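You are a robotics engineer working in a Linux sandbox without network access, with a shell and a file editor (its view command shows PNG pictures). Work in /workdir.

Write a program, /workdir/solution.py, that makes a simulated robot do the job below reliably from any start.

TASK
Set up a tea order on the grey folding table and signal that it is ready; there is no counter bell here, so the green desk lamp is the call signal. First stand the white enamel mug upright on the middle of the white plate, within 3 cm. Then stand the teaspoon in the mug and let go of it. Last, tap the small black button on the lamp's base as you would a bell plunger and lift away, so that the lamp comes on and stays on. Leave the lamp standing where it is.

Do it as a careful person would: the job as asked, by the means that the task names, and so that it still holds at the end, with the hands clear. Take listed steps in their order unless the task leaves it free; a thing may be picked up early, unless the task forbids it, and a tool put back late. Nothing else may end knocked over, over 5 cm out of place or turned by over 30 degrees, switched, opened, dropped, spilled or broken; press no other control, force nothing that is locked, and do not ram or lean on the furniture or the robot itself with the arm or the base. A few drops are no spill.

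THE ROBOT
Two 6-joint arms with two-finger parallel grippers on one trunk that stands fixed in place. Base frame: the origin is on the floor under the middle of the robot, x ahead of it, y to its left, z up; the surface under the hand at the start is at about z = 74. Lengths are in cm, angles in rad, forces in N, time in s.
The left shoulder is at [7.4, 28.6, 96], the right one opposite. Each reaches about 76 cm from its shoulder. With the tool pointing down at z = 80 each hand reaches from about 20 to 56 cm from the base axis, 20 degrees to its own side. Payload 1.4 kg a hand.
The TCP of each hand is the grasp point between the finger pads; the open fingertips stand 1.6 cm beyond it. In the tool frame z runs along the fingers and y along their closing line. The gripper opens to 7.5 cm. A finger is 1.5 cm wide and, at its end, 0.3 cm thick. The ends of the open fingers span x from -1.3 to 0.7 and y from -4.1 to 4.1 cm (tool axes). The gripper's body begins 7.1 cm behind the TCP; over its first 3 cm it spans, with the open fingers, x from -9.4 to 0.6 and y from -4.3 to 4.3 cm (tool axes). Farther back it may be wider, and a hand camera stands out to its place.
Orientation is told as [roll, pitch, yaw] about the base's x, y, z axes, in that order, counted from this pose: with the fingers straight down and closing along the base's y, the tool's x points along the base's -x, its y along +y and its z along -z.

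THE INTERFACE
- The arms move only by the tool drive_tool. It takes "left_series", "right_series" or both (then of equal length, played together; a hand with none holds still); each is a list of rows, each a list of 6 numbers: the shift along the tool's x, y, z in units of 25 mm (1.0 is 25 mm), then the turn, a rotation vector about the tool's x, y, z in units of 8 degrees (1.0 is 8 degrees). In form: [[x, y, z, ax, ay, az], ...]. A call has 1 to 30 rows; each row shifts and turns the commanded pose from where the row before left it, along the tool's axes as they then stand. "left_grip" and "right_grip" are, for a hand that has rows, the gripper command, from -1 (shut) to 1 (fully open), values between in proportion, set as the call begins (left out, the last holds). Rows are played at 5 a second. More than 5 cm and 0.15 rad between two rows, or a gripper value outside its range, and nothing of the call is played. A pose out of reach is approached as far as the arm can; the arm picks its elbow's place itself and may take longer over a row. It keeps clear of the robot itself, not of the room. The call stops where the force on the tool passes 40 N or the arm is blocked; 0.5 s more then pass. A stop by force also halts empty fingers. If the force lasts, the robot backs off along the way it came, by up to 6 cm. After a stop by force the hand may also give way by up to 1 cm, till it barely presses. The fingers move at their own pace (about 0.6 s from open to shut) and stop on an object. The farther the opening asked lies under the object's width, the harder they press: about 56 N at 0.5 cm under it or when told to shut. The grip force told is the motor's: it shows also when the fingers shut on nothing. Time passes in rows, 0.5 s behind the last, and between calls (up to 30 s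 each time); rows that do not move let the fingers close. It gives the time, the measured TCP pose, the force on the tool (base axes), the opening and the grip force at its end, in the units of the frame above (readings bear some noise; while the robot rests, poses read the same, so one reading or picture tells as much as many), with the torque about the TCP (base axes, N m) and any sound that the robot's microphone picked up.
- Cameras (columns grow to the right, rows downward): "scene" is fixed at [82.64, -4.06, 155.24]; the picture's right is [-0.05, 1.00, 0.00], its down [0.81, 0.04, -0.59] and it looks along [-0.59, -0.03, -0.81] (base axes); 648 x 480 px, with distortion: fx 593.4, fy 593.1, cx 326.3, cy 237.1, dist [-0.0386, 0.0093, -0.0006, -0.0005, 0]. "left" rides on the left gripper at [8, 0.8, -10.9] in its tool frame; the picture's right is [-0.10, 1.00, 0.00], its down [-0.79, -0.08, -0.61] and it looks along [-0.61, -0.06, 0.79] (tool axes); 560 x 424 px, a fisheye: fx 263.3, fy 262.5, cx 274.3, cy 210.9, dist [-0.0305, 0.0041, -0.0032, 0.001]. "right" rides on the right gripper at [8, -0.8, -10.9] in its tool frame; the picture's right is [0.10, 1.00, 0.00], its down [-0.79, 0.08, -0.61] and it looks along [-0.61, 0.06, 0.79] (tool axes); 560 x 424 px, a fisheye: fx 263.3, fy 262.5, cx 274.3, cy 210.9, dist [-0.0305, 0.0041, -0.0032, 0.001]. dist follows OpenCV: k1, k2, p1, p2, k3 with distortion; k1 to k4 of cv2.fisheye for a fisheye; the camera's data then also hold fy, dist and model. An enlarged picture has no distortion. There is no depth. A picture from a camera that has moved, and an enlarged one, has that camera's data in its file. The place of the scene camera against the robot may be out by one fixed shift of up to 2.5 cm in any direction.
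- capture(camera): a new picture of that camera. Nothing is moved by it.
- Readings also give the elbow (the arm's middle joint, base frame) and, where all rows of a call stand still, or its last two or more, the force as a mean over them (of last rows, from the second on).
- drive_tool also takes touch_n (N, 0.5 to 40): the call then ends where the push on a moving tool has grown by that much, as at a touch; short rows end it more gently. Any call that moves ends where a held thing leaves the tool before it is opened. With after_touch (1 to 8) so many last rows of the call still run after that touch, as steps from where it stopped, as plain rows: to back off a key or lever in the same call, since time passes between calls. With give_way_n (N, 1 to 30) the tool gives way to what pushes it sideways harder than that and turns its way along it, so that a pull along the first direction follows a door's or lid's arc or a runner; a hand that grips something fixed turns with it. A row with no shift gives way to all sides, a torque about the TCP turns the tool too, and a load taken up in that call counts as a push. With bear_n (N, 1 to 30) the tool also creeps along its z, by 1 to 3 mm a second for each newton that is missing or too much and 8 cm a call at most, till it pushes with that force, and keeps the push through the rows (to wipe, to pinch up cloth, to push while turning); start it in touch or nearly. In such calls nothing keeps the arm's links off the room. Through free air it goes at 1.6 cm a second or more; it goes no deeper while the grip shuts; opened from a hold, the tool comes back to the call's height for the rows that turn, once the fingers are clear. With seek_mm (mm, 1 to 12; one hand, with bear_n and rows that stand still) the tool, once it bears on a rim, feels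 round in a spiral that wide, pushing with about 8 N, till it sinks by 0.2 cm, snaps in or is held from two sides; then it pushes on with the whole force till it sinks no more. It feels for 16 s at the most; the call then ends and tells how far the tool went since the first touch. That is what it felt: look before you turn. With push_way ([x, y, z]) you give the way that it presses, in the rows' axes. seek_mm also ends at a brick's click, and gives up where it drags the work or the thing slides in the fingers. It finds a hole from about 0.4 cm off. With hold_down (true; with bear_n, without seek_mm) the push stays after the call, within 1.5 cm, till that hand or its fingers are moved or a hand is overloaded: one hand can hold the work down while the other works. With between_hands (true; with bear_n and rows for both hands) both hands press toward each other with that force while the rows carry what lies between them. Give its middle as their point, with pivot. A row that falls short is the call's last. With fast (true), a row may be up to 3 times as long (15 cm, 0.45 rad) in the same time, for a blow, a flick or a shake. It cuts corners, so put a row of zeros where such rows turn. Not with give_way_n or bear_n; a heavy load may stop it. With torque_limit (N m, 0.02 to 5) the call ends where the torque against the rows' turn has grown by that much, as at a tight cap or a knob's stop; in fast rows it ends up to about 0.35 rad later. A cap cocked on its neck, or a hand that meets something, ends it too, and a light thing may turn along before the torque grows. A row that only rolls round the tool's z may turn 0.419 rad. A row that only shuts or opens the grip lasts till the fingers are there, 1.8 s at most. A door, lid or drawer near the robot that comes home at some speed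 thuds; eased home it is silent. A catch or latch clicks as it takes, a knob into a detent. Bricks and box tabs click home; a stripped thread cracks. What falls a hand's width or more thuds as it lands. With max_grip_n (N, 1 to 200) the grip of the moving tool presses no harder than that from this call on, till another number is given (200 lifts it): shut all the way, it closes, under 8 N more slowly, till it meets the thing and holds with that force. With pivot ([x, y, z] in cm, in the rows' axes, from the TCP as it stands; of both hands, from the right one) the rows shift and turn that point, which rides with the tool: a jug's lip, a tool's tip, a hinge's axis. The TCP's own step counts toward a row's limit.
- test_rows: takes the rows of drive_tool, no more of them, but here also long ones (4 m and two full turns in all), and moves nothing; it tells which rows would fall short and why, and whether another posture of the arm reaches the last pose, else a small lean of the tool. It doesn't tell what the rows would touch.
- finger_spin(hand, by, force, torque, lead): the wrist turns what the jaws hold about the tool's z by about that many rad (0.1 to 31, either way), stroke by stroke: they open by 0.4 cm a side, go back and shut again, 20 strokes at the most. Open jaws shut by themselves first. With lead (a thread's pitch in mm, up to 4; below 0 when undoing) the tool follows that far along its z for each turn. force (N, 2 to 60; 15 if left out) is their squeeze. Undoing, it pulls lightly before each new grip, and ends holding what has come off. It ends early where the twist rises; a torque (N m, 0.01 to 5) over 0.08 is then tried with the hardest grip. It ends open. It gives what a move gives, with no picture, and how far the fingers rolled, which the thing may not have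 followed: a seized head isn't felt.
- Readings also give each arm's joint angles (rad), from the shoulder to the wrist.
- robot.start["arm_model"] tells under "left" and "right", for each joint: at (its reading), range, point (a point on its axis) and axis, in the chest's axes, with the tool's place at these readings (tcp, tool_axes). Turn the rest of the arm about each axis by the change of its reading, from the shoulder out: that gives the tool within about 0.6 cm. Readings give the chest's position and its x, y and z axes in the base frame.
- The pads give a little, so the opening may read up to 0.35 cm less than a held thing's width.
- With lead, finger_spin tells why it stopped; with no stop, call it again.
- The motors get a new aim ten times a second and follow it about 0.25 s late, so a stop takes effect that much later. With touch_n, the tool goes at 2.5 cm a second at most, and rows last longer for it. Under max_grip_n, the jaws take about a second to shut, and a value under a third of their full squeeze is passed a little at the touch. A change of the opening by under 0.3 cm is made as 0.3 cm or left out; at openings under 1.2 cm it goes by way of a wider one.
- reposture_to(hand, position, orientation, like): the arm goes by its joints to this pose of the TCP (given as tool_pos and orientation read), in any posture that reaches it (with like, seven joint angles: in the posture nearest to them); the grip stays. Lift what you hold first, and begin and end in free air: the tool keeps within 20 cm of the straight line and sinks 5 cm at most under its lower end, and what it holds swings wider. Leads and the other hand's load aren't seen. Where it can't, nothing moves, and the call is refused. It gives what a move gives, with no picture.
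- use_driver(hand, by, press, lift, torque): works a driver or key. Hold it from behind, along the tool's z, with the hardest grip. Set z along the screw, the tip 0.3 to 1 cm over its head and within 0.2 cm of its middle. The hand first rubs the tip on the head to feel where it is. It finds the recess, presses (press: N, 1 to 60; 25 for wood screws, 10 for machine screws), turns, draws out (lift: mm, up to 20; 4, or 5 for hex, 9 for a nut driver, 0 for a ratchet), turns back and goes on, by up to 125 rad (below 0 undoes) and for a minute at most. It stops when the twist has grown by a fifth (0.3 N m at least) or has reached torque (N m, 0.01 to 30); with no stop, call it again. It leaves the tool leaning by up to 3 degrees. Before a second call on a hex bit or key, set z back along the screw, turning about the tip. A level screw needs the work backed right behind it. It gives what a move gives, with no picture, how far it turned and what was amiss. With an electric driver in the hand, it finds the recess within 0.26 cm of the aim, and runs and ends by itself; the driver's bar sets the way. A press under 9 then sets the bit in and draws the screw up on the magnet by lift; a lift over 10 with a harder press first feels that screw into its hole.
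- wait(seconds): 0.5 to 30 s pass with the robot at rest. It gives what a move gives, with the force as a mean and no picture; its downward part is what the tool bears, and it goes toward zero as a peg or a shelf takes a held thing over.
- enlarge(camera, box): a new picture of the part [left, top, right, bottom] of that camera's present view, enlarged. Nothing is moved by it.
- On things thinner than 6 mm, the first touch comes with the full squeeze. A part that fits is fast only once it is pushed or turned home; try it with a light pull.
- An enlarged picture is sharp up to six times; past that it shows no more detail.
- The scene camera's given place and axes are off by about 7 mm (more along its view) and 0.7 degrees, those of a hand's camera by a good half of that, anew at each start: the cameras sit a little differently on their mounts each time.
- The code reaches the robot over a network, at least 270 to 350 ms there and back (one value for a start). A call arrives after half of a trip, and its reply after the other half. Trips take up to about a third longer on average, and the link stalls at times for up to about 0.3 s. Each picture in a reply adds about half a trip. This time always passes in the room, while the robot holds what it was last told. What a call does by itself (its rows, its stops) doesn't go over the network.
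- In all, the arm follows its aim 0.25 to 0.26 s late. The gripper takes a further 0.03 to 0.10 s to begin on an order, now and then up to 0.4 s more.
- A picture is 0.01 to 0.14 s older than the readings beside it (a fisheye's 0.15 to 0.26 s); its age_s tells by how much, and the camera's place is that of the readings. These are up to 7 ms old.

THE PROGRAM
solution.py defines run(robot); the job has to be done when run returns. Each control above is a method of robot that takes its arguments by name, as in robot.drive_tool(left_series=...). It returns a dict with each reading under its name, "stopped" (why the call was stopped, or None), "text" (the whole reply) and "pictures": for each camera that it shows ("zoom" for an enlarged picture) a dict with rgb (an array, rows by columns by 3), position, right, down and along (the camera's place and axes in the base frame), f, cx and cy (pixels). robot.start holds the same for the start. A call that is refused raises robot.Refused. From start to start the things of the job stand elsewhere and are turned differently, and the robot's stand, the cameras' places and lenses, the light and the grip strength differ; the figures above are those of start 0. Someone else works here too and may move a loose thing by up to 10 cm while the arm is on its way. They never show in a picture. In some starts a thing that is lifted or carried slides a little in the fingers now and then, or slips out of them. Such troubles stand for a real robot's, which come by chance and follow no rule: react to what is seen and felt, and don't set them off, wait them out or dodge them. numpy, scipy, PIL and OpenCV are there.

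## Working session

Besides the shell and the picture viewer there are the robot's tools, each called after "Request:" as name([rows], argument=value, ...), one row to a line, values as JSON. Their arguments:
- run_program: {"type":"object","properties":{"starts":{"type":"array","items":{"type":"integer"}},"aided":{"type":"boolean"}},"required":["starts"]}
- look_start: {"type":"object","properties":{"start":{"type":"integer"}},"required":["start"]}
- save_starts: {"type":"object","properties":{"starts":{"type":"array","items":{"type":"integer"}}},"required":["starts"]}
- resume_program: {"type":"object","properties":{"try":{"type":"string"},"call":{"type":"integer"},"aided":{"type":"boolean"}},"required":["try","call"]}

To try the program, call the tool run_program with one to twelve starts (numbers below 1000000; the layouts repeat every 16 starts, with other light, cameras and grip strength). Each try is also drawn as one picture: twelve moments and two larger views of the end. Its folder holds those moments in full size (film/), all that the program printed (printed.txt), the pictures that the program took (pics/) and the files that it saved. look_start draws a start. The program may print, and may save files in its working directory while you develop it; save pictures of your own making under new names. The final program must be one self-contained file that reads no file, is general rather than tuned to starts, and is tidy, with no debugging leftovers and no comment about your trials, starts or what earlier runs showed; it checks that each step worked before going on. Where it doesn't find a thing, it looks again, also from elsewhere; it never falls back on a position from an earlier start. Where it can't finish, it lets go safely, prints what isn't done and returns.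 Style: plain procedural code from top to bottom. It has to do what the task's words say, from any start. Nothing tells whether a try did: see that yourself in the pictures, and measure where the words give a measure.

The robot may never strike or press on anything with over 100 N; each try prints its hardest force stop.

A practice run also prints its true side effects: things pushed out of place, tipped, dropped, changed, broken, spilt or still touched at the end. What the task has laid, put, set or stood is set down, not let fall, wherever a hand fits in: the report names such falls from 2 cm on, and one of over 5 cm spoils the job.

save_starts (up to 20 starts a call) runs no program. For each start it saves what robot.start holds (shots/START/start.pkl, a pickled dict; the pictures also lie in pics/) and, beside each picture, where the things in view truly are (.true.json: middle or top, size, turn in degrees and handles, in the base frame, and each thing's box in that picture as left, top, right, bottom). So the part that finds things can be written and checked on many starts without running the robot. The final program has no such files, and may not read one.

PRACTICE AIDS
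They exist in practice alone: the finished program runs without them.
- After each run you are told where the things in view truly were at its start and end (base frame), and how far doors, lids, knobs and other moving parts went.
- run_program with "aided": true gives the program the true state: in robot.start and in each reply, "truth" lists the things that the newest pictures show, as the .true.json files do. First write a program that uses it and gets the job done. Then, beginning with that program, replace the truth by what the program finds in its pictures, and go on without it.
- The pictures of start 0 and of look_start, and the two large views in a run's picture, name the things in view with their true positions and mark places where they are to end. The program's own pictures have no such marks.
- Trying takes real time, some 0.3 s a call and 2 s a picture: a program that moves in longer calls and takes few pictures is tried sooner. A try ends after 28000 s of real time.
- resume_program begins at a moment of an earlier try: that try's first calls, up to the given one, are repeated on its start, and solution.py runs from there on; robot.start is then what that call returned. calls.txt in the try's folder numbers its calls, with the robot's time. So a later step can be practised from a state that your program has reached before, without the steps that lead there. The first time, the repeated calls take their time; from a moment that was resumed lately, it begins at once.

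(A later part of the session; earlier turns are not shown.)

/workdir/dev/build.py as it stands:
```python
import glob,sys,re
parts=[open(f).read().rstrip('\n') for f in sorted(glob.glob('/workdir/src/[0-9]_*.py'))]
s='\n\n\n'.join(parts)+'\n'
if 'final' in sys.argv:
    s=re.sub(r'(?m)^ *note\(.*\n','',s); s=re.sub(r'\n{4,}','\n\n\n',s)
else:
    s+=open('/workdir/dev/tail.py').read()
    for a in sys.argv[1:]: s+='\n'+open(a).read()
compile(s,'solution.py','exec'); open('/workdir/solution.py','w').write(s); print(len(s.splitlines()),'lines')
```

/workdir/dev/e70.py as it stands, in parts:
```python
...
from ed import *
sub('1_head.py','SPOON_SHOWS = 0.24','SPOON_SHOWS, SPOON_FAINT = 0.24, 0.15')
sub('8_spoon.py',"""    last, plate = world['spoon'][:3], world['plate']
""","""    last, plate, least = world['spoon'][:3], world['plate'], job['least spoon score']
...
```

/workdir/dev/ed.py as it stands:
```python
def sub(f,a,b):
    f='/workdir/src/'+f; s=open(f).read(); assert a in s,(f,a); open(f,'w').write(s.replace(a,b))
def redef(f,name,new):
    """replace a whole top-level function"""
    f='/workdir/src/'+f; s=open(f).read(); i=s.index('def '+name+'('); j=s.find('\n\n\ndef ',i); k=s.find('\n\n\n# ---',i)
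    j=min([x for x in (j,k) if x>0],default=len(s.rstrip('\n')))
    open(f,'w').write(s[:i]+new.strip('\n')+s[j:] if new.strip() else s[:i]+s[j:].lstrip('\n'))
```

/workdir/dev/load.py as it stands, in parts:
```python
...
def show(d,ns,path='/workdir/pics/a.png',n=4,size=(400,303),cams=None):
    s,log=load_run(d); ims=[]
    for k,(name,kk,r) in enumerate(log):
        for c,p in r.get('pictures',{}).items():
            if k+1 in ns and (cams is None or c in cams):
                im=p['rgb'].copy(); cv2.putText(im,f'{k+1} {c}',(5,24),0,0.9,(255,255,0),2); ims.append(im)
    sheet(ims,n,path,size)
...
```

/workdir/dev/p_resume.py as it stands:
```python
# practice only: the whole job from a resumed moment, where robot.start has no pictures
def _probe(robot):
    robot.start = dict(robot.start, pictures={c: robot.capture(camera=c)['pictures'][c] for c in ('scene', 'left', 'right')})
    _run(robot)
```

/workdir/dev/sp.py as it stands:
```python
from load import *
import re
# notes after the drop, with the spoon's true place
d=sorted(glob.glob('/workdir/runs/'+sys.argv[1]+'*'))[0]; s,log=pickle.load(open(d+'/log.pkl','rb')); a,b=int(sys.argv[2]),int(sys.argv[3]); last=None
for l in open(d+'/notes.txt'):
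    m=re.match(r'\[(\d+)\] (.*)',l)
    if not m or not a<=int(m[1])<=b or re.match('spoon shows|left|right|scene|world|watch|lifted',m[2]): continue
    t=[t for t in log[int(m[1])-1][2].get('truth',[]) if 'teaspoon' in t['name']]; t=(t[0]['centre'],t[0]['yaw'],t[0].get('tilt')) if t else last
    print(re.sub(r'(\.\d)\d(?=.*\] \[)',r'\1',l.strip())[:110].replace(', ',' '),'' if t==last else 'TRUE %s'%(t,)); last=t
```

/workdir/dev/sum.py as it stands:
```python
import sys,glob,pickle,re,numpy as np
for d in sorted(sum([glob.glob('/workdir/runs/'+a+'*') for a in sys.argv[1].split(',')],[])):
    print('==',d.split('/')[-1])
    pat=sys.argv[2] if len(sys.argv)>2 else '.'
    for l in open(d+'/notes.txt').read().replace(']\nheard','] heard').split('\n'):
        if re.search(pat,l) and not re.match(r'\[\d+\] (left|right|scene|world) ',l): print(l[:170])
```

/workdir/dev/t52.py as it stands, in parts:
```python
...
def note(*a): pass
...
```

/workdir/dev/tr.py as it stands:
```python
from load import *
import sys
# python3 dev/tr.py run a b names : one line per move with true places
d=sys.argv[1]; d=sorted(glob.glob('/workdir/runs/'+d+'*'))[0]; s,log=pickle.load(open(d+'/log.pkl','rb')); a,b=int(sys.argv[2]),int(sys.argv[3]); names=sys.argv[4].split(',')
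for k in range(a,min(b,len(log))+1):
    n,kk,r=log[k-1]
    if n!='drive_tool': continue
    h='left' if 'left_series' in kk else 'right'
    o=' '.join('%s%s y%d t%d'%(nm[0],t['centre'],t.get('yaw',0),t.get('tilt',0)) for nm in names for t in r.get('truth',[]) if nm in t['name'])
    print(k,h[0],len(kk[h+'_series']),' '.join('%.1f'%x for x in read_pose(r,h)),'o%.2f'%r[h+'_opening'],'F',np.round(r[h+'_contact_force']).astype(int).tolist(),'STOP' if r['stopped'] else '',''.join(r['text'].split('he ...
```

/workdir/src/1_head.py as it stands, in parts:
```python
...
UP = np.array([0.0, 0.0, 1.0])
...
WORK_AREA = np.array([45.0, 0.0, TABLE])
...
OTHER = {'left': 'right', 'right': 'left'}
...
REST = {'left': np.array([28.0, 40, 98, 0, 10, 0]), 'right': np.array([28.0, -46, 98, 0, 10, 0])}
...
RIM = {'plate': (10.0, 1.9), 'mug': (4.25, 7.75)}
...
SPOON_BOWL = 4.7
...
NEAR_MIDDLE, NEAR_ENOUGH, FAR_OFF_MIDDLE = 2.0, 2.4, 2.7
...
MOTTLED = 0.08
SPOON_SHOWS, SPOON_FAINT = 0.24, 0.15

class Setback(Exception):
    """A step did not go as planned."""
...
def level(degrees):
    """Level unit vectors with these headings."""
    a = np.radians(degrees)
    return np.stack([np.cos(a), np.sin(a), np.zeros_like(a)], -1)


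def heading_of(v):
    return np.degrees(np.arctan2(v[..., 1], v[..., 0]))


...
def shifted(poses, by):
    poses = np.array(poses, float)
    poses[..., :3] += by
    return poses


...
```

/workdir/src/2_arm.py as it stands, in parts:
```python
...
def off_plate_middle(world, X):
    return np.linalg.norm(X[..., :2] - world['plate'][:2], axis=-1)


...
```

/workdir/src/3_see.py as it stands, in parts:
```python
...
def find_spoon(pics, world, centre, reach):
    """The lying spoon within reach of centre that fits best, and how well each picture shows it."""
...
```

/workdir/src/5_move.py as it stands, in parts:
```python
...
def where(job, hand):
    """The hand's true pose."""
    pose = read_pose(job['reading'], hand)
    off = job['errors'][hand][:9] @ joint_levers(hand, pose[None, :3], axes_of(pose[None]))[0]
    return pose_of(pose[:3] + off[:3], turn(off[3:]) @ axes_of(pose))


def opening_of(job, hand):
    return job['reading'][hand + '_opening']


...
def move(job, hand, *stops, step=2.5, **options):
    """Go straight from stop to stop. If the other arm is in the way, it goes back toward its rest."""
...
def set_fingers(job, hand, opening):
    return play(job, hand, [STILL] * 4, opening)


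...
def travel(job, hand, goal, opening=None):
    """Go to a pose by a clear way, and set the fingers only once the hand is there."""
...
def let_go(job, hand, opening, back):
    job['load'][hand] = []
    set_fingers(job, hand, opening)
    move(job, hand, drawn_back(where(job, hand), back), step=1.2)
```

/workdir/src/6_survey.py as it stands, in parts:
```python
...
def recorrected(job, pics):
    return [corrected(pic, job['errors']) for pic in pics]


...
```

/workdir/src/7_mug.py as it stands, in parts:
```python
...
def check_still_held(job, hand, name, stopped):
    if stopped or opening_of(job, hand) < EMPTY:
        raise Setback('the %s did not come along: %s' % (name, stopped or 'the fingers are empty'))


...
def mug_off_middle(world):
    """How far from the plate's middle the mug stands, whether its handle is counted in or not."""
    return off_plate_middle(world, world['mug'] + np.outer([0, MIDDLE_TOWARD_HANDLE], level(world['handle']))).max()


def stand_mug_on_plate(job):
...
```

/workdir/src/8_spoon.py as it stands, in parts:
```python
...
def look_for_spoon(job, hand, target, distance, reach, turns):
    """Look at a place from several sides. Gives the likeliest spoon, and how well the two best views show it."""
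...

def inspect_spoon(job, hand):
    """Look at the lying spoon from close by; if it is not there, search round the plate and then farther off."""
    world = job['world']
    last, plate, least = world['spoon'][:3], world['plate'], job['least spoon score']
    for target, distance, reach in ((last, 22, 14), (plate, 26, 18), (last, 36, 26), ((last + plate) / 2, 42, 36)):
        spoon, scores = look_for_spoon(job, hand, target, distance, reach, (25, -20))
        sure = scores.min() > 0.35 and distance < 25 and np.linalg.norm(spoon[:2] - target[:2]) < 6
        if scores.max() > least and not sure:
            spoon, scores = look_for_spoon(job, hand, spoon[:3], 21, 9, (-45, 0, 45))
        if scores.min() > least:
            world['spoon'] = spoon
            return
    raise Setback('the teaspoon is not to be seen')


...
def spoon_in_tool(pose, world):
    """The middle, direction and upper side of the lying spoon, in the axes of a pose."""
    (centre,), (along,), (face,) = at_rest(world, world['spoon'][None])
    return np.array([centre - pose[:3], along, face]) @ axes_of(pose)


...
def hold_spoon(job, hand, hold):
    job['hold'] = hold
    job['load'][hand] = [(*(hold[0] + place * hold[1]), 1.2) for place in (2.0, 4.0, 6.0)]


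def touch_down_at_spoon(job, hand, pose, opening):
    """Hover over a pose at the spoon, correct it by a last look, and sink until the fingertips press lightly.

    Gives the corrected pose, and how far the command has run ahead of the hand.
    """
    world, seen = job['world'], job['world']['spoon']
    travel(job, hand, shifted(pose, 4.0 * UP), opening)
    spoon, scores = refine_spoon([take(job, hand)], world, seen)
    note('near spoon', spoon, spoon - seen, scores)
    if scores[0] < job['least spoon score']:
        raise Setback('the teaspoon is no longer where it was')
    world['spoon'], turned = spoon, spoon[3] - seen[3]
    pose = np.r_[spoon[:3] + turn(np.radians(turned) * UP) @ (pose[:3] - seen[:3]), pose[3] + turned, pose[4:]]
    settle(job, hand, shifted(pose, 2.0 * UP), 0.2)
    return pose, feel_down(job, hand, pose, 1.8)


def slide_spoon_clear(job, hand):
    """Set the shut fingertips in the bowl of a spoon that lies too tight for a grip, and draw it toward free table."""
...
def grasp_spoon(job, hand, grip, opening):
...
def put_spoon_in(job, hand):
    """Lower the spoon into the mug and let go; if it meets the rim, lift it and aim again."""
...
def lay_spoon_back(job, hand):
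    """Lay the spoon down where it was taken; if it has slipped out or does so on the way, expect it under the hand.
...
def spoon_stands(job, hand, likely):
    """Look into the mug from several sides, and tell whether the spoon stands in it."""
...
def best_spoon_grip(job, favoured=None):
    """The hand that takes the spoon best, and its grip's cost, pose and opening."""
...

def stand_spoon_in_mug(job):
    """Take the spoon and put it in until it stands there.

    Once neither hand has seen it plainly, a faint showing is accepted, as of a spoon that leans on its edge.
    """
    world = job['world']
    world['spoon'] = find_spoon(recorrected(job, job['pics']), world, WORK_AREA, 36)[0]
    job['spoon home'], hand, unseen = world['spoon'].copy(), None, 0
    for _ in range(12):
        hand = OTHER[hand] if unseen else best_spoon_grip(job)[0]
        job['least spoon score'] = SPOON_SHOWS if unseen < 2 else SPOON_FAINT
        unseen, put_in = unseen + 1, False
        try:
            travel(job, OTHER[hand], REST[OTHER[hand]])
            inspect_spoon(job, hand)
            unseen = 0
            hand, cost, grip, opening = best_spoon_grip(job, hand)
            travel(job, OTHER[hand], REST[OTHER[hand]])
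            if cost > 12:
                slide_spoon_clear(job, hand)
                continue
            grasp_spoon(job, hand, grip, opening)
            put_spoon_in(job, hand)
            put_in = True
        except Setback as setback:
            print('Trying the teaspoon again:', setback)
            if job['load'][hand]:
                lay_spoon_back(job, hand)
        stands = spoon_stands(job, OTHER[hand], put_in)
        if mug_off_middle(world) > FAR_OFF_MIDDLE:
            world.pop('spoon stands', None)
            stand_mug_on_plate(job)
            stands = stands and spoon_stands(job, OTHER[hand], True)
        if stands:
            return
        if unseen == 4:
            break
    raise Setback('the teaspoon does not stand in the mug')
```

Request:
resume_program(try="036_start1313", call=101, aided=true)

```text
start 1313: the program ran to its end; ended at 1047 s after 416 calls; force stops 0; side effects: none; picture: runs/037_start1313/film.png
truly, at the start (base frame, cm): enamel mug middle [56.9, -7.5, 78.0], turned -90.0 degrees; side plate middle [32.6, 5.2, 75.0], turned -151.0 degrees; teaspoon middle [32.4, 24.4, 74.7], turned 2.0 degrees; lamp button middle [54.2, 22.3, 76.6], slid to -0.0 (shut 0.0, open 0.3); lamp neck middle [59.5, 23.7, 91.3], turned to 0.2 degrees (shut -35.0, open 30.0); lamp gooseneck middle [60.7, 18.2, 96.7], turned to -0.0 degrees (shut -70.0, open 70.0); lamp shade middle [62.7, 11.4, 97.9], turned to 0.0 degrees (shut -50.0, open 40.0); desk lamp middle [59.2, 20.3, 80.8], turned -90.0 degrees; packet of labels middle [60.8, 33.6, 74.6], turned -90.0 degrees
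truly, at the end (base frame, cm): enamel mug middle [32.7, 4.5, 78.6], turned -81.0 degrees; side plate middle [32.6, 5.2, 75.0], turned -151.0 degrees; teaspoon middle [32.7, 16.3, 75.0], turned -18.0 degrees; lamp button middle [54.2, 22.3, 76.6], slid to -0.0 (shut 0.0, open 0.3); lamp neck middle [59.5, 23.7, 91.3], turned to 0.2 degrees (shut -35.0, open 30.0); lamp gooseneck middle [60.7, 18.2, 96.7], turned to -0.0 degrees (shut -70.0, open 70.0); packet of labels middle [60.8, 33.6, 74.6], turned -90.0 degrees; desk lamp middle [59.2, 20.3, 80.8], turned -90.0 degrees; lamp shade middle [62.7, 11.4, 97.9], turned to 0.0 degrees (shut -50.0, open 40.0)
truly, parts that move: lamp button slides from 0 (shut) to 3 (open) mm: -0 at the start, -0 to -0 on the way, -0 at the end; lamp neck turns from -35 (shut) to 30 (open) degrees: 0.2 at the start, 0.2 to 0.2 on the way, 0.2 at the end; lamp gooseneck turns from -70 (shut) to 70 (open) degrees: -0 at the start, -0 to -0 on the way, -0 at the end; lamp shade turns from -50 (shut) to 40 (open) degrees: 0 at the start, 0 to 0 on the way, 0 at the end; locking tongue turns from 0 (shut) to 60 (open) degrees: -6 at the start, -6 to -6 on the way, -6 at the end; locking tab turns from 0 (shut) to 90 (open) degrees: -0 at the start, -0 to -0 on the way, -0 at the end
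Done: mug on the plate
Trying the teaspoon again: the teaspoon is no longer where it was
Trying the teaspoon again: the teaspoon is no longer where it was
Trying the teaspoon again: the teaspoon is no longer where it was
Trying the teaspoon again: the teaspoon is no longer where it was
Trying the teaspoon again: the teaspoon is no longer where it was
Trying the teaspoon again: the teaspoon is no longer where it was
Trying the teaspoon again: the teaspoon is no longer where it was
Trying the teaspoon again: the teaspoon is no longer where it was
Trying the teaspoon again: the teaspoon is no longer where it was
Trying the teaspoon again: the teaspoon is no longer where it was
Trying the teaspoon again: the teaspoon is no longer where it was
Trying the teaspoon again: the teaspoon is no longer where it was
Not done: teaspoon in the mug, lamp on (the teaspoon does not stand in the mug)
```

```bash
cd /workdir && python3 dev/sum.py 037_start1313 'spoon|slide|STOP|gripped' | head -60
```

```text
== 037_start1313
[43] gripped [53.93, -2.89, 80.21, 50.0, 20.0, 0.0] [54.17, -2.76, 80.16, 50.04, 20.14, -0.35] 0.68 56.0
[83] spoon grip right 9.35 [29.26, 16.88, 75.52, 171.09, -5.0, -7.0] 1.8
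[88] spoon [41.43, 13.63, 74.7, 148.0] [0.56, 0.21]
[94] spoon [32.3, 17.46, 74.7, -14.75] [0.07, 0.45, 0.38]
[94] spoon grip right 2.92 [29.9, 17.89, 75.52, 165.25, -5.0, -7.0] 3.0
[98] near spoon [32.32, 16.7, 74.7, -17.34] [0.02, -0.75, 0.0, -2.59] [0.21]
[104] spoon shows 0.09
[106] spoon shows 0.07
[108] spoon shows 0.07
[108] spoon grip right 2.92 [29.9, 17.89, 75.52, 165.25, -5.0, -7.0] 3.0
[114] spoon [41.7, 12.54, 74.7, 139.43] [0.52, 0.2]
[120] spoon [33.26, 17.78, 74.7, -20.91] [0.02, 0.55, 0.23]
[124] spoon [32.77, 13.91, 75.56, 23.09] [0.01, 0.43]
[130] spoon [33.36, 16.96, 74.7, 348.16] [0.21, 0.26, 0.01]
[134] spoon [40.15, 13.64, 74.7, 145.68] [0.49, 0.32]
[140] spoon [32.68, 16.84, 74.7, -8.16] [0.18, 0.3, 0.35]
[140] spoon grip right 6.48 [29.39, 17.12, 75.54, 171.84, -0.0, -7.0] 1.8
[144] near spoon [32.56, 15.86, 74.7, -12.57] [-0.12, -0.98, 0.0, -4.41] [0.16]
[150] spoon shows 0.07
[152] spoon shows 0.03
[154] spoon shows 0.05
[154] spoon grip right 6.48 [29.39, 17.12, 75.54, 171.84, -0.0, -7.0] 1.8
[160] spoon [41.04, 13.17, 74.7, 143.09] [0.53, 0.16]
[166] spoon [32.03, 18.17, 74.7, -20.84] [0.02, 0.34, 0.35]
[166] spoon grip right 2.43 [29.81, 18.82, 75.54, 159.16, -0.0, -7.0] 3.0
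[170] near spoon [31.93, 16.9, 74.7, -21.68] [-0.1, -1.27, 0.0, -0.84] [0.16]
[176] spoon shows 0.08
[178] spoon shows 0.05
[180] spoon shows 0.05
[180] spoon grip right 2.43 [29.81, 18.82, 75.54, 159.16, -0.0, -7.0] 3.0
[186] spoon [32.95, 16.99, 74.7, 349.41] [0.33, 0.32]
[192] spoon [33.13, 17.0, 74.7, 349.34] [0.17, 0.31, 0.33]
[192] spoon grip right 5.52 [30.44, 17.32, 75.46, 169.34, -15.0, -7.0] 1.8
[196] near spoon [31.81, 16.99, 74.7, 343.18] [-1.31, -0.01, 0.0, -6.16] [0.19]
[202] spoon shows 0.08
[204] spoon shows 0.05
[206] spoon shows 0.14
[206] spoon grip right 5.52 [30.44, 17.32, 75.46, 169.34, -15.0, -7.0] 1.8
[212] spoon [42.07, 12.62, 74.7, 142.32] [0.35, 0.36]
[218] spoon [32.24, 17.97, 74.7, -18.25] [0.01, 0.54, 0.25]
[218] spoon grip right 2.55 [29.87, 18.55, 75.52, 161.75, -5.0, -7.0] 3.0
[222] near spoon [32.9, 16.44, 74.7, -17.34] [0.67, -1.52, 0.0, 0.91] [0.17]
[228] spoon shows 0.07
[230] spoon shows 0.08
[232] spoon shows 0.07
[232] spoon grip right 2.55 [29.87, 18.55, 75.52, 161.75, -5.0, -7.0] 3.0
[238] spoon [32.83, 16.97, 74.7, 349.41] [0.36, 0.31]
[244] spoon [33.16, 16.98, 74.7, -9.75] [0.18, 0.33, 0.32]
[244] spoon grip right 6.25 [29.75, 17.38, 75.52, 170.25, -5.0, -7.0] 1.8
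[248] near spoon [32.01, 16.84, 74.7, -17.59] [-1.15, -0.14, 0.0, -7.84] [0.2]
[254] spoon shows 0.04
[256] spoon shows 0.05
[258] spoon shows 0.04
[258] spoon grip right 6.25 [29.75, 17.38, 75.52, 170.25, -5.0, -7.0] 1.8
[264] spoon [42.06, 12.54, 74.7, 141.75] [0.28, 0.37]
[270] spoon [32.18, 18.15, 74.7, -18.25] [0.01, 0.49, 0.25]
[270] spoon grip right 2.48 [29.94, 18.69, 75.54, 161.75, -0.0, -7.0] 3.0
[274] near spoon [32.58, 16.97, 74.7, -21.75] [0.4, -1.18, 0.0, -3.5] [0.18]
[280] spoon shows 0.06
```

```bash
cd /workdir && cat > dev/e71.py <<'E'
import sys; sys.path.insert(0,'/workdir/dev')
from ed import *
sub('8_spoon.py',"job['least spoon score']\n    for","least_spoon_score(job)\n    for")
sub('8_spoon.py',"""    if scores[0] < job['least spoon score']:
        raise Setback('the teaspoon is no longer where it was')
""","""    if scores[0] < least_spoon_score(job):
        raise Setback('the teaspoon is no longer where it was')
    job['unseen'] = 0
""")
sub('8_spoon.py',"""def inspect_spoon(job, hand):
""","""def least_spoon_score(job):
    \"\"\"How well the spoon must show. When neither hand has seen it plainly it may lean on its edge, and less will do.\"\"\"
    return SPOON_SHOWS if job['unseen'] <= 2 else SPOON_FAINT


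def inspect_spoon(job, hand):
""")
redef('8_spoon.py','stand_spoon_in_mug','''
def stand_spoon_in_mug(job):
    world = job['world']
    world['spoon'] = find_spoon(recorrected(job, job['pics']), world, WORK_AREA, 36)[0]
    job['spoon home'], job['unseen'], hand = world['spoon'].copy(), 0, None
    for _ in range(14):
        hand, put_in = OTHER[hand] if job['unseen'] else best_spoon_grip(job)[0], False
        job['unseen'] += 1
        try:
            travel(job, OTHER[hand], REST[OTHER[hand]])
            inspect_spoon(job, hand)
            hand, cost, grip, opening = best_spoon_grip(job, hand)
            travel(job, OTHER[hand], REST[OTHER[hand]])
            if cost > 12:
                slide_spoon_clear(job, hand)
                continue
            grasp_spoon(job, hand, grip, opening)
            put_spoon_in(job, hand)
            put_in = True
        except Setback as setback:
            print('Trying the teaspoon again:', setback)
            if job['load'][hand]:
                lay_spoon_back(job, hand)
        stands = spoon_stands(job, OTHER[hand], put_in)
        if mug_off_middle(world) > FAR_OFF_MIDDLE:
            world.pop('spoon stands', None)
            stand_mug_on_plate(job)
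            stands = stands and spoon_stands(job, OTHER[hand], True)
        if stands:
            return
        if job['unseen'] == 6:
            break
    raise Setback('the teaspoon does not stand in the mug')
''')
E
python3 dev/e71.py; python3 dev/build.py dev/p_resume.py
```

```text
1692 lines
```

Request:
resume_program(try="036_start1313", call=101, aided=true)

```text
start 1313: the program ran to its end; ended at 555 s after 219 calls; force stops 0; side effects: none; picture: runs/038_start1313/film.png
truly, at the start (base frame, cm): enamel mug middle [56.9, -7.5, 78.0], turned -90.0 degrees; side plate middle [32.6, 5.2, 75.0], turned -151.0 degrees; teaspoon middle [32.4, 24.4, 74.7], turned 2.0 degrees; lamp button middle [54.2, 22.3, 76.6], slid to -0.0 (shut 0.0, open 0.3); lamp neck middle [59.5, 23.7, 91.3], turned to 0.2 degrees (shut -35.0, open 30.0); lamp gooseneck middle [60.7, 18.2, 96.7], turned to -0.0 degrees (shut -70.0, open 70.0); lamp shade middle [62.7, 11.4, 97.9], turned to 0.0 degrees (shut -50.0, open 40.0); desk lamp middle [59.2, 20.3, 80.8], turned -90.0 degrees; packet of labels middle [60.8, 33.6, 74.6], turned -90.0 degrees
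truly, at the end (base frame, cm): enamel mug middle [32.8, 4.5, 78.6], turned -81.0 degrees; side plate middle [32.6, 5.2, 75.0], turned -151.0 degrees; teaspoon middle [32.7, 16.3, 75.0], turned -18.0 degrees; lamp button middle [54.2, 22.3, 76.6], slid to -0.0 (shut 0.0, open 0.3); lamp neck middle [59.5, 23.7, 91.3], turned to 0.2 degrees (shut -35.0, open 30.0); lamp gooseneck middle [60.7, 18.2, 96.7], turned to -0.0 degrees (shut -70.0, open 70.0); packet of labels middle [60.8, 33.6, 74.6], turned -90.0 degrees; desk lamp middle [59.2, 20.3, 80.8], turned -90.0 degrees; lamp shade middle [62.7, 11.4, 97.9], turned to 0.0 degrees (shut -50.0, open 40.0)
truly, parts that move: lamp button slides from 0 (shut) to 3 (open) mm: -0 at the start, -0 to -0 on the way, -0 at the end; lamp neck turns from -35 (shut) to 30 (open) degrees: 0.2 at the start, 0.2 to 0.2 on the way, 0.2 at the end; lamp gooseneck turns from -70 (shut) to 70 (open) degrees: -0 at the start, -0 to -0 on the way, -0 at the end; lamp shade turns from -50 (shut) to 40 (open) degrees: 0 at the start, 0 to 0 on the way, 0 at the end; locking tongue turns from 0 (shut) to 60 (open) degrees: -6 at the start, -6 to -6 on the way, -6 at the end; locking tab turns from 0 (shut) to 90 (open) degrees: -0 at the start, -0 to -0 on the way, -0 at the end
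Done: mug on the plate
Trying the teaspoon again: the teaspoon is no longer where it was
Trying the teaspoon again: the left hand did not arrive: out of reach
Trying the teaspoon again: the right hand did not arrive: out of reach
Trying the teaspoon again: the left hand did not arrive: out of reach
Trying the teaspoon again: the right hand did not arrive: out of reach
Trying the teaspoon again: the left hand did not arrive: out of reach
Not done: teaspoon in the mug, lamp on (the teaspoon does not stand in the mug)
```

```bash
cd /workdir && python3 dev/sum.py 038_start1313 'spoon|slide|STOP|gripped|short' | head -60; python3 dev/sp.py 038_start1313 98 130
```

```text
== 038_start1313
[43] gripped [53.89, -2.9, 80.21, 50.0, 20.0, 0.0] [54.2, -2.72, 79.97, 49.85, 20.45, -0.73] 0.68 56.0
[83] spoon grip right 10.25 [28.19, 16.69, 75.54, 163.66, -0.0, -7.0] 1.8
[88] spoon [42.18, 13.56, 74.7, 149.34] [0.42, 0.4]
[94] spoon [32.14, 17.46, 74.7, -14.25] [0.02, 0.47, 0.31]
[94] spoon grip right 3.01 [29.87, 17.84, 75.54, 165.75, -0.0, -7.0] 3.0
[98] near spoon [32.29, 16.55, 74.7, -18.59] [0.15, -0.91, 0.0, -4.34] [0.23]
[104] spoon shows 0.08
[106] spoon shows 0.04
[108] spoon shows 0.07
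[113] spoon [31.25, 16.92, 74.7, -11.59] [0.16, 0.24]
[119] spoon [31.3, 16.93, 74.7, 348.07] [0.17, 0.14, 0.21]
[123] spoon [32.31, 16.68, 74.7, -12.43] [0.29, 0.13]
[129] spoon [31.65, 16.86, 74.7, -12.0] [0.22, 0.14, 0.23]
[133] spoon [62.54, 30.96, 74.7, 12.18] [0.19, 0.32]
[139] spoon [67.0, 31.01, 74.7, -172.0] [0.1, 0.27, 0.26]
[139] spoon grip left 30.0 None None
[140] slide [62.34, 30.36, 74.3] [-3.0, 5.2, 0.0]
[141] short left  row 9 (row 9: the arm can't take that pose from this posture; short b
[147] spoon shows 0.04
[149] spoon shows 0.06
[151] spoon shows 0.1
[153] short right  row 3 (row 3: joint 4 at its end (1 is at the shoulder); short by 0.6
[158] spoon shows 0.07
[160] spoon shows 0.06
[162] spoon shows 0.1
[167] spoon [67.97, 31.73, 74.7, -172.84] [0.26, 0.26]
[173] spoon [67.98, 31.37, 74.7, -172.84] [0.1, 0.22, 0.24]
[173] spoon grip left 30.0 None None
[174] slide [63.32, 30.78, 74.3] [-1.04, 5.91, 0.0]
[175] short left  row 3 (row 3: the arm can't take that pose from this posture; short b
[180] spoon shows 0.05
[182] spoon shows 0.05
[184] spoon shows 0.11
[186] short right  row 3 (row 3: joint 4 at its end (1 is at the shoulder); short by 1.0
[191] spoon shows 0.05
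[193] spoon shows 0.05
[195] spoon shows 0.13
[200] spoon [67.95, 31.65, 74.7, -173.25] [0.23, 0.22]
[206] spoon [68.14, 31.34, 74.7, -172.84] [0.07, 0.21, 0.24]
[206] spoon grip left 30.0 None None
[207] slide [63.47, 30.76, 74.3] [-1.04, 5.91, 0.0]
[208] short left  row 3 (row 3: the arm can't take that pose from this posture; short b
[213] spoon shows 0.07
[215] spoon shows 0.06
[217] spoon shows 0.05
[98] near spoon [32.2 16.5 74.7 -18.5] [0.1 -0.9 0.0 -4.3] [0.23] TRUE ([32.7, 16.3, 75.0], -18.0, 80)
[113] spoon [31.2 16.9 74.7 -11.5] [0.16 0.24] 
[119] spoon [31.3 16.9 74.7 348.0] [0.17 0.14 0.21] 
[123] spoon [32.3 16.6 74.7 -12.4] [0.29 0.13] 
[129] spoon [31.6 16.8 74.7 -12.0] [0.22 0.14 0.23] 
```

```bash
cd /workdir && cat > dev/t71.py <<'E'
import glob,re,numpy as np,json
S=[]
for f in sorted(glob.glob('/workdir/runs/0[23]*/notes.txt')):
    if int(f.split('/')[-2][:3])<24 or '1313' in f: continue
    last=None
    for l in open(f):
        m=re.match(r'\[\d+\] spoon (\[.*?\]) (\[.*?\])$',l.strip())
        if m: last=sorted(json.loads(m.group(2)))[-2]
        if 'near spoon' in l and last is not None:
            n=json.loads(re.findall(r'\[[^\[\]]*\]',l)[-1])[0]
            S.append((last,n)); last=None
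S=np.array(S); print(len(S)); ok=S[:,1]>0.24
print(np.percentile(S[ok,0],[0,2,5,10,25,50])); print(np.sort(S[:,1])[:20])
E
python3 dev/t71.py
```

```text
112
[0.26   0.2808 0.33   0.38   0.52   0.62  ]
[0.   0.02 0.04 0.04 0.05 0.18 0.2  0.22 0.23 0.25 0.3  0.31 0.32 0.33
 0.35 0.35 0.35 0.36 0.36 0.37]
```

```bash
cd /workdir && cat > dev/e72.py <<'E'
import sys; sys.path.insert(0,'/workdir/dev')
from ed import *
sub('1_head.py','SPOON_SHOWS, SPOON_FAINT = 0.24, 0.15','SPOON_FAINT, SPOON_SHOWS, SPOON_PLAIN = 0.15, 0.24, 0.3')
redef('8_spoon.py','inspect_spoon','''
def inspect_spoon(job, hand):
    """Look at the lying spoon from close by; if it is not there, search round the plate and then farther off."""
    world = job['world']
    last, plate, least = world['spoon'][:3], world['plate'], least_spoon_score(job)
    for target, distance, reach, needed in ((last, 22, 14, least), (plate, 26, 18, least), (last, 36, 26, SPOON_PLAIN),
                                            ((last + plate) / 2, 42, 36, SPOON_PLAIN)):
        spoon, scores = look_for_spoon(job, hand, target, distance, reach, (25, -20))
        sure = scores.min() > 0.35 and distance < 25 and np.linalg.norm(spoon[:2] - target[:2]) < 6
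        if scores.max() > least and not sure:
            spoon, scores = look_for_spoon(job, hand, spoon[:3], 21, 9, (-45, 0, 45))
        if scores.min() > needed:
            world['spoon'] = spoon
            return
    raise Setback('the teaspoon is not to be seen')
''')
E
python3 dev/e72.py; python3 dev/build.py dev/p_resume.py
```

```text
1693 lines
```

Request:
resume_program(try="036_start1313", call=101, aided=true)

```text
start 1313: the program ran to its end; ended at 612 s after 250 calls; force stops 0; side effects: none; picture: runs/039_start1313/film.png
truly, at the start (base frame, cm): enamel mug middle [56.9, -7.5, 78.0], turned -90.0 degrees; side plate middle [32.6, 5.2, 75.0], turned -151.0 degrees; teaspoon middle [32.4, 24.4, 74.7], turned 2.0 degrees; lamp button middle [54.2, 22.3, 76.6], slid to -0.0 (shut 0.0, open 0.3); lamp neck middle [59.5, 23.7, 91.3], turned to 0.2 degrees (shut -35.0, open 30.0); lamp gooseneck middle [60.7, 18.2, 96.7], turned to -0.0 degrees (shut -70.0, open 70.0); lamp shade middle [62.7, 11.4, 97.9], turned to 0.0 degrees (shut -50.0, open 40.0); desk lamp middle [59.2, 20.3, 80.8], turned -90.0 degrees; packet of labels middle [60.8, 33.6, 74.6], turned -90.0 degrees
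truly, at the end (base frame, cm): enamel mug middle [31.5, 3.8, 78.6], turned -72.0 degrees; side plate middle [31.5, 5.3, 75.0], turned -139.0 degrees; teaspoon middle [30.1, 6.1, 80.2], turned -59.0 degrees; lamp button middle [54.2, 22.3, 76.6], slid to -0.0 (shut 0.0, open 0.3); lamp neck middle [59.4, 23.7, 91.3], turned to 0.3 degrees (shut -35.0, open 30.0); lamp gooseneck middle [60.7, 18.2, 96.7], turned to -0.0 degrees (shut -70.0, open 70.0); packet of labels middle [60.8, 33.6, 74.6], turned -90.0 degrees; desk lamp middle [59.2, 20.3, 80.8], turned -90.0 degrees; lamp shade middle [62.6, 11.4, 97.8], turned to 0.1 degrees (shut -50.0, open 40.0)
truly, parts that move: lamp button slides from 0 (shut) to 3 (open) mm: -0 at the start, -0 to -0 on the way, -0 at the end; lamp neck turns from -35 (shut) to 30 (open) degrees: 0.2 at the start, 0.2 to 0.3 on the way, 0.3 at the end; lamp gooseneck turns from -70 (shut) to 70 (open) degrees: -0 at the start, -0 to -0 on the way, -0 at the end; lamp shade turns from -50 (shut) to 40 (open) degrees: 0 at the start, 0 to 0.1 on the way, 0.1 at the end; locking tongue turns from 0 (shut) to 60 (open) degrees: -6 at the start, -6 to -6 on the way, -6 at the end; locking tab turns from 0 (shut) to 90 (open) degrees: -0 at the start, -0 to -0 on the way, -0 at the end
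Done: mug on the plate
Trying the teaspoon again: the teaspoon is no longer where it was
Trying the teaspoon again: the teaspoon is not to be seen
Trying the teaspoon again: the right hand did not arrive: stopped in row 5 (right hand): the held thing left the tool; the commanded pose is now the measured one
Done: teaspoon in the mug
Done: lamp on
```

```bash
cd /workdir && python3 dev/sum.py 039_start1313 'spoon|slide|STOP|gripped|short|held|down' | sed -n 14,70p; python3 dev/tr.py 039_start1313 140 215 plate,teaspoon | cut -c1-170 | awk 'NR%3==0' | head -30
```

```text
[123] spoon [32.09, 16.65, 74.7, -14.25] [0.28, 0.15]
[129] spoon [31.14, 16.99, 74.7, 349.75] [0.23, 0.17, 0.17]
[133] spoon [32.67, 16.03, 74.7, -16.5] [0.19, 0.24]
[137] spoon [30.91, 16.84, 74.7, 349.32] [0.16, 0.29]
[143] spoon [32.17, 16.38, 74.7, -14.25] [0.17, 0.17, 0.17]
[149] spoon shows 0.04
[151] spoon shows 0.04
[153] spoon shows 0.03
[158] spoon [32.79, 17.09, 74.7, -9.75] [0.33, 0.28]
[164] spoon [33.13, 16.98, 74.7, 350.18] [0.16, 0.27, 0.34]
[164] spoon grip right 6.28 [29.72, 17.39, 75.52, 170.18, -5.0, -7.0] 1.8
[168] near spoon [31.59, 16.84, 74.7, 341.43] [-1.54, -0.15, 0.0, -8.75] [0.2]
[178] held 0.45 [0.19, 0.62, 0.3] 0
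[183] gripped 1.11 [28.28, 17.75, 75.52, 161.43, -5.0, -7.0] [28.3, 17.81, 75.82, 161.45, -4.84, -7.15] 0.75
[185] STOP stopped in row 5 (right hand): the held thing left the tool; the commanded 
[191] spoon shows 0.05
[193] spoon shows 0.07
[195] spoon shows 0.08
[195] spoon grip right 6.81 [24.82, 17.86, 75.44, 161.43, 25.0, -7.0] 3.0
[200] spoon [27.51, 18.78, 74.7, 348.91] [0.42, 0.45]
[200] spoon grip right 4.92 [25.61, 18.96, 75.51, 168.91, 15.0, -7.0] 3.0
[204] near spoon [27.07, 18.49, 74.7, 348.0] [-0.44, -0.29, 0.0, -0.91] [0.62]
[211] gripped 1.03 [25.18, 18.7, 75.51, 168.0, 15.0, -7.0] [25.46, 19.52, 76.25, 168.34, 15.05, -8.85] 0.14
[219] spoon hold [0.0, -0.03, -0.5] 0.36 0.57 [0.12, 0.24] 0.14
[222] down [30.1, 7.95, 84.09, 130.0, 68.38, 0.0] [30.19, 7.9, 84.08, 130.03, 68.31, -0.26]
[229] spoon shows 0.5
144 l 12 28.0 40.2 98.3 -0.9 9.1 1.8 o0.00 F [-1, 0, -2]   p[32.6 5.2 75.0] y-151 t0 t[32.7 16.3 75.0] y-18 t80
148 r 10 32.5 4.1 94.7 87.7 10.2 1.2 o0.00 F [-1, -4, 0]   p[32.6 5.2 75.0] y-151 t0 t[32.7 16.3 75.0] y-18 t80
154 l 2 28.2 40.2 98.7 -1.2 9.3 1.8 o0.00 F [-2, -1, -2]   p[32.6 5.2 75.0] y-151 t0 t[32.7 16.3 75.0] y-18 t80
159 r 6 31.4 16.0 83.9 14.5 18.6 0.4 o0.00 F [-3, -6, 0]   p[32.6 5.2 75.0] y-151 t0 t[32.7 16.3 75.0] y-18 t80
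165 l 2 28.4 40.0 98.8 -1.6 9.5 1.9 o0.00 F [-1, 0, 0]   p[32.6 5.2 75.0] y-151 t0 t[32.7 16.3 75.0] y-18 t80
169 r 3 29.4 16.9 77.4 160.4 -3.1 -6.1 o1.80 F [-4, -11, 2]   p[32.6 5.2 75.0] y-151 t0 t[32.7 16.3 75.0] y-18 t80
172 r 2 28.7 17.3 76.9 160.0 -3.8 -6.7 o1.80 F [-3, -9, 4]   p[32.6 5.2 75.0] y-151 t0 t[32.7 16.3 75.0] y-18 t77
175 r 2 28.5 16.8 76.0 160.4 -3.9 -5.3 o1.80 F [-2, -6, 4]   p[32.6 5.2 75.0] y-151 t0 t[32.6 15.8 74.7] y-15 t18
178 r 2 28.5 16.8 76.0 160.1 -3.6 -6.0 o1.80 F [1, 4, 2]   p[32.6 5.2 75.0] y-151 t0 t[32.6 15.8 74.7] y-15 t18
181 r 1 28.6 17.2 75.9 160.2 -3.5 -6.5 o1.80 F [-4, -11, 3]   p[32.6 5.2 75.0] y-151 t0 t[32.6 16.0 74.7] y-17 t18
184 r 7 28.0 16.5 77.8 160.2 -2.0 -3.6 o0.75 F [0, 0, -3]   p[32.4 5.1 75.5] y-149 t5 t[31.9 15.5 76.2] y-19 t14
187 r 1 27.4 -45.7 97.9 -0.4 10.1 1.5 o0.00 F [-2, 2, -2]   p[31.6 5.3 75.0] y-139 t0 t[27.8 18.2 74.7] y-13 t5
192 l 6 31.5 5.2 95.1 -35.1 -0.1 2.3 o0.00 F [0, -1, 0]   p[31.6 5.3 75.0] y-139 t0 t[27.8 18.2 74.7] y-13 t5
197 r 27 26.4 14.8 85.1 91.3 20.5 1.4 o0.00 F [-2, -6, -1]   p[31.6 5.3 75.0] y-139 t0 t[27.8 18.2 74.7] y-13 t5
202 r 22 25.8 18.6 80.0 167.6 16.0 -6.6 o0.00 F [-3, -5, 1]   p[31.6 5.3 75.0] y-139 t0 t[27.8 18.2 74.7] y-13 t5
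206 r 3 25.5 18.0 76.8 166.9 16.3 -6.4 o2.99 F [-3, -4, 1]   p[31.6 5.3 75.0] y-139 t0 t[27.8 18.2 74.7] y-13 t5
209 r 1 25.5 18.0 76.2 166.2 16.6 -6.0 o3.03 F [-3, -2, 3]   p[31.6 5.3 75.0] y-139 t0 t[27.8 18.2 74.7] y-13 t5
212 r 7 25.4 17.9 78.3 167.4 16.9 -5.4 o0.14 F [0, 1, -2]   p[31.5 5.3 75.0] y-139 t0 t[27.6 17.6 76.9] y-23 t81
```

View /workdir/runs/039_start1313/film.png

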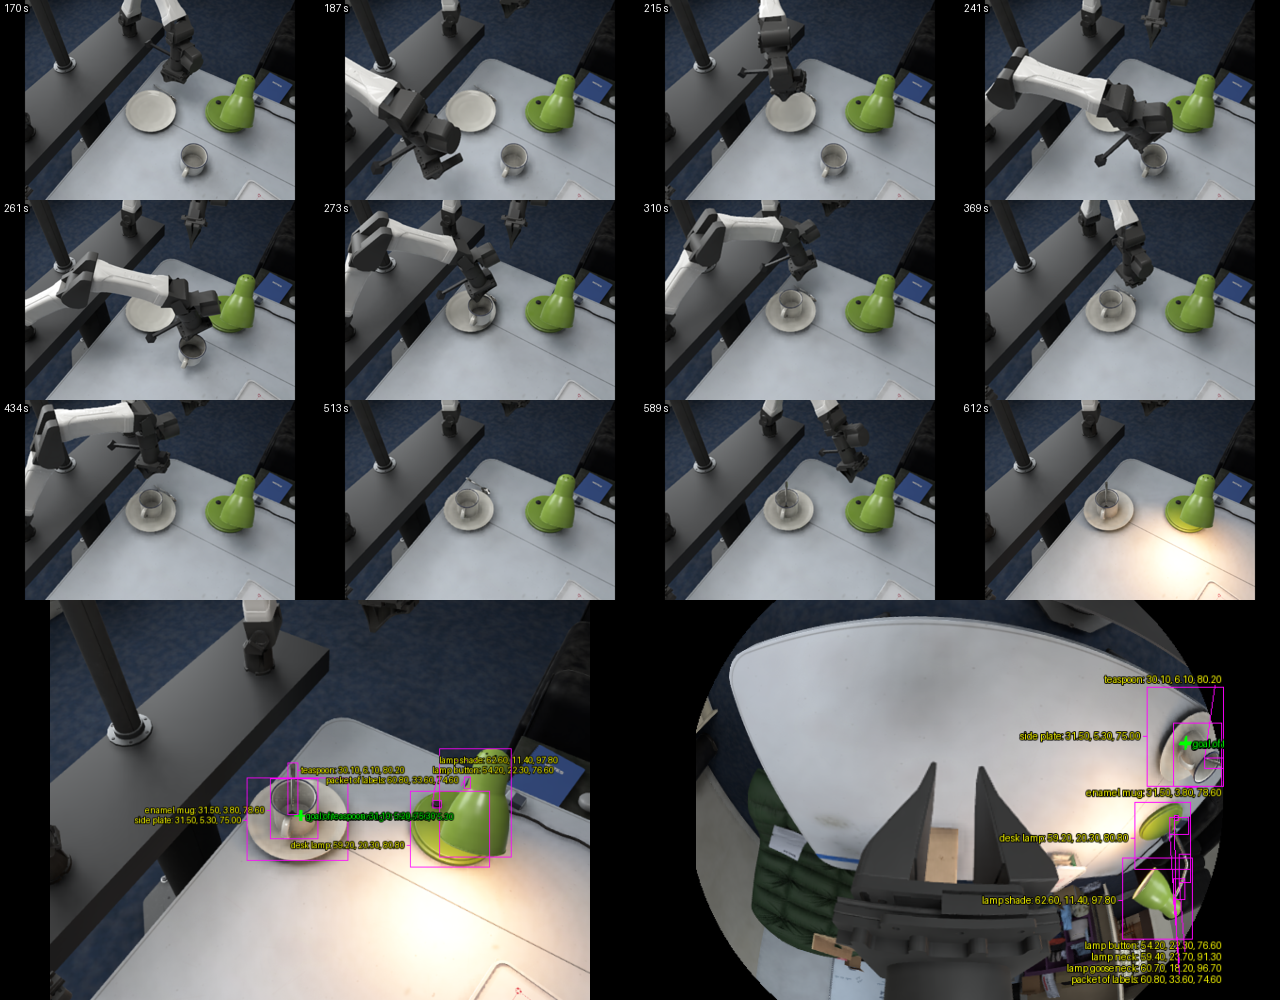

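```bash
cd /workdir && cat > dev/e73.py <<'E'
import sys; sys.path.insert(0,'/workdir/dev')
from ed import *
redef('8_spoon.py','grasp_spoon','''
def out_from_plate(world):
    """The shift that frees a spoon beside the plate, whose bowl may lie under the rim."""
    spoon = world['spoon']
    middle, bowl = off_plate_middle(world, spoon[:3] + np.outer([0, SPOON_BOWL], level(spoon[3]))) - RIM['plate'][0]
    return 2.0 * level(heading_of(spoon[:3] - world['plate'])) * (middle > 0 and bowl < 2.0)


def grasp_spoon(job, hand, grip, opening):
    grip, lead = touch_down_at_spoon(job, hand, grip, opening)
    stopped = set_fingers(job, hand, 0.0)
    note('gripped', lead, grip, where(job, hand), opening_of(job, hand))
    if stopped or opening_of(job, hand) > 1.2:
        let_go(job, hand, opening, 6.0)
        raise Setback('the fingers met something other than the teaspoon')
    pose = where(job, hand)
    hold_spoon(job, hand, spoon_in_tool(np.r_[pose[:2], grip[2], pose[3:]], job['world']))
    job['picked'] = pose = shifted(pose, out_from_plate(job['world']))
    rising = [shifted(pose, (up + lead) * UP) for up in (0.5, 4.0)]
    check_still_held(job, hand, 'teaspoon', move(job, hand, *rising, step=1.0))
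''')
E
python3 dev/e73.py; python3 dev/build.py dev/p_resume.py
```

```text
1702 lines
```

Request:
resume_program(try="036_start1313", call=101, aided=true)

```text
start 1313: the program ran to its end; ended at 557 s after 232 calls; force stops 0; side effects: none; picture: runs/040_start1313/film.png
truly, at the start (base frame, cm): enamel mug middle [56.9, -7.5, 78.0], turned -90.0 degrees; side plate middle [32.6, 5.2, 75.0], turned -151.0 degrees; teaspoon middle [32.4, 24.4, 74.7], turned 2.0 degrees; lamp button middle [54.2, 22.3, 76.6], slid to -0.0 (shut 0.0, open 0.3); lamp neck middle [59.5, 23.7, 91.3], turned to 0.2 degrees (shut -35.0, open 30.0); lamp gooseneck middle [60.7, 18.2, 96.7], turned to -0.0 degrees (shut -70.0, open 70.0); lamp shade middle [62.7, 11.4, 97.9], turned to 0.0 degrees (shut -50.0, open 40.0); desk lamp middle [59.2, 20.3, 80.8], turned -90.0 degrees; packet of labels middle [60.8, 33.6, 74.6], turned -90.0 degrees
truly, at the end (base frame, cm): enamel mug middle [32.4, 3.5, 78.6], turned -80.0 degrees; side plate middle [31.9, 3.5, 75.0], turned -150.0 degrees; teaspoon middle [31.0, 6.0, 80.3], turned -58.0 degrees; lamp button middle [54.2, 22.3, 76.6], slid to -0.0 (shut 0.0, open 0.3); lamp neck middle [59.4, 23.7, 91.3], turned to 0.3 degrees (shut -35.0, open 30.0); lamp gooseneck middle [60.7, 18.2, 96.7], turned to -0.0 degrees (shut -70.0, open 70.0); packet of labels middle [60.8, 33.6, 74.6], turned -90.0 degrees; desk lamp middle [59.2, 20.3, 80.8], turned -90.0 degrees; lamp shade middle [62.6, 11.4, 97.8], turned to 0.1 degrees (shut -50.0, open 40.0)
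truly, parts that move: lamp button slides from 0 (shut) to 3 (open) mm: -0 at the start, -0 to -0 on the way, -0 at the end; lamp neck turns from -35 (shut) to 30 (open) degrees: 0.2 at the start, 0.2 to 0.3 on the way, 0.3 at the end; lamp gooseneck turns from -70 (shut) to 70 (open) degrees: -0 at the start, -0 to -0 on the way, -0 at the end; lamp shade turns from -50 (shut) to 40 (open) degrees: 0 at the start, 0 to 0.1 on the way, 0.1 at the end; locking tongue turns from 0 (shut) to 60 (open) degrees: -6 at the start, -6 to -6 on the way, -6 at the end; locking tab turns from 0 (shut) to 90 (open) degrees: -0 at the start, -0 to -0 on the way, -0 at the end
Done: mug on the plate
Trying the teaspoon again: the teaspoon is no longer where it was
Trying the teaspoon again: the teaspoon is not to be seen
Done: teaspoon in the mug
Done: lamp on
```

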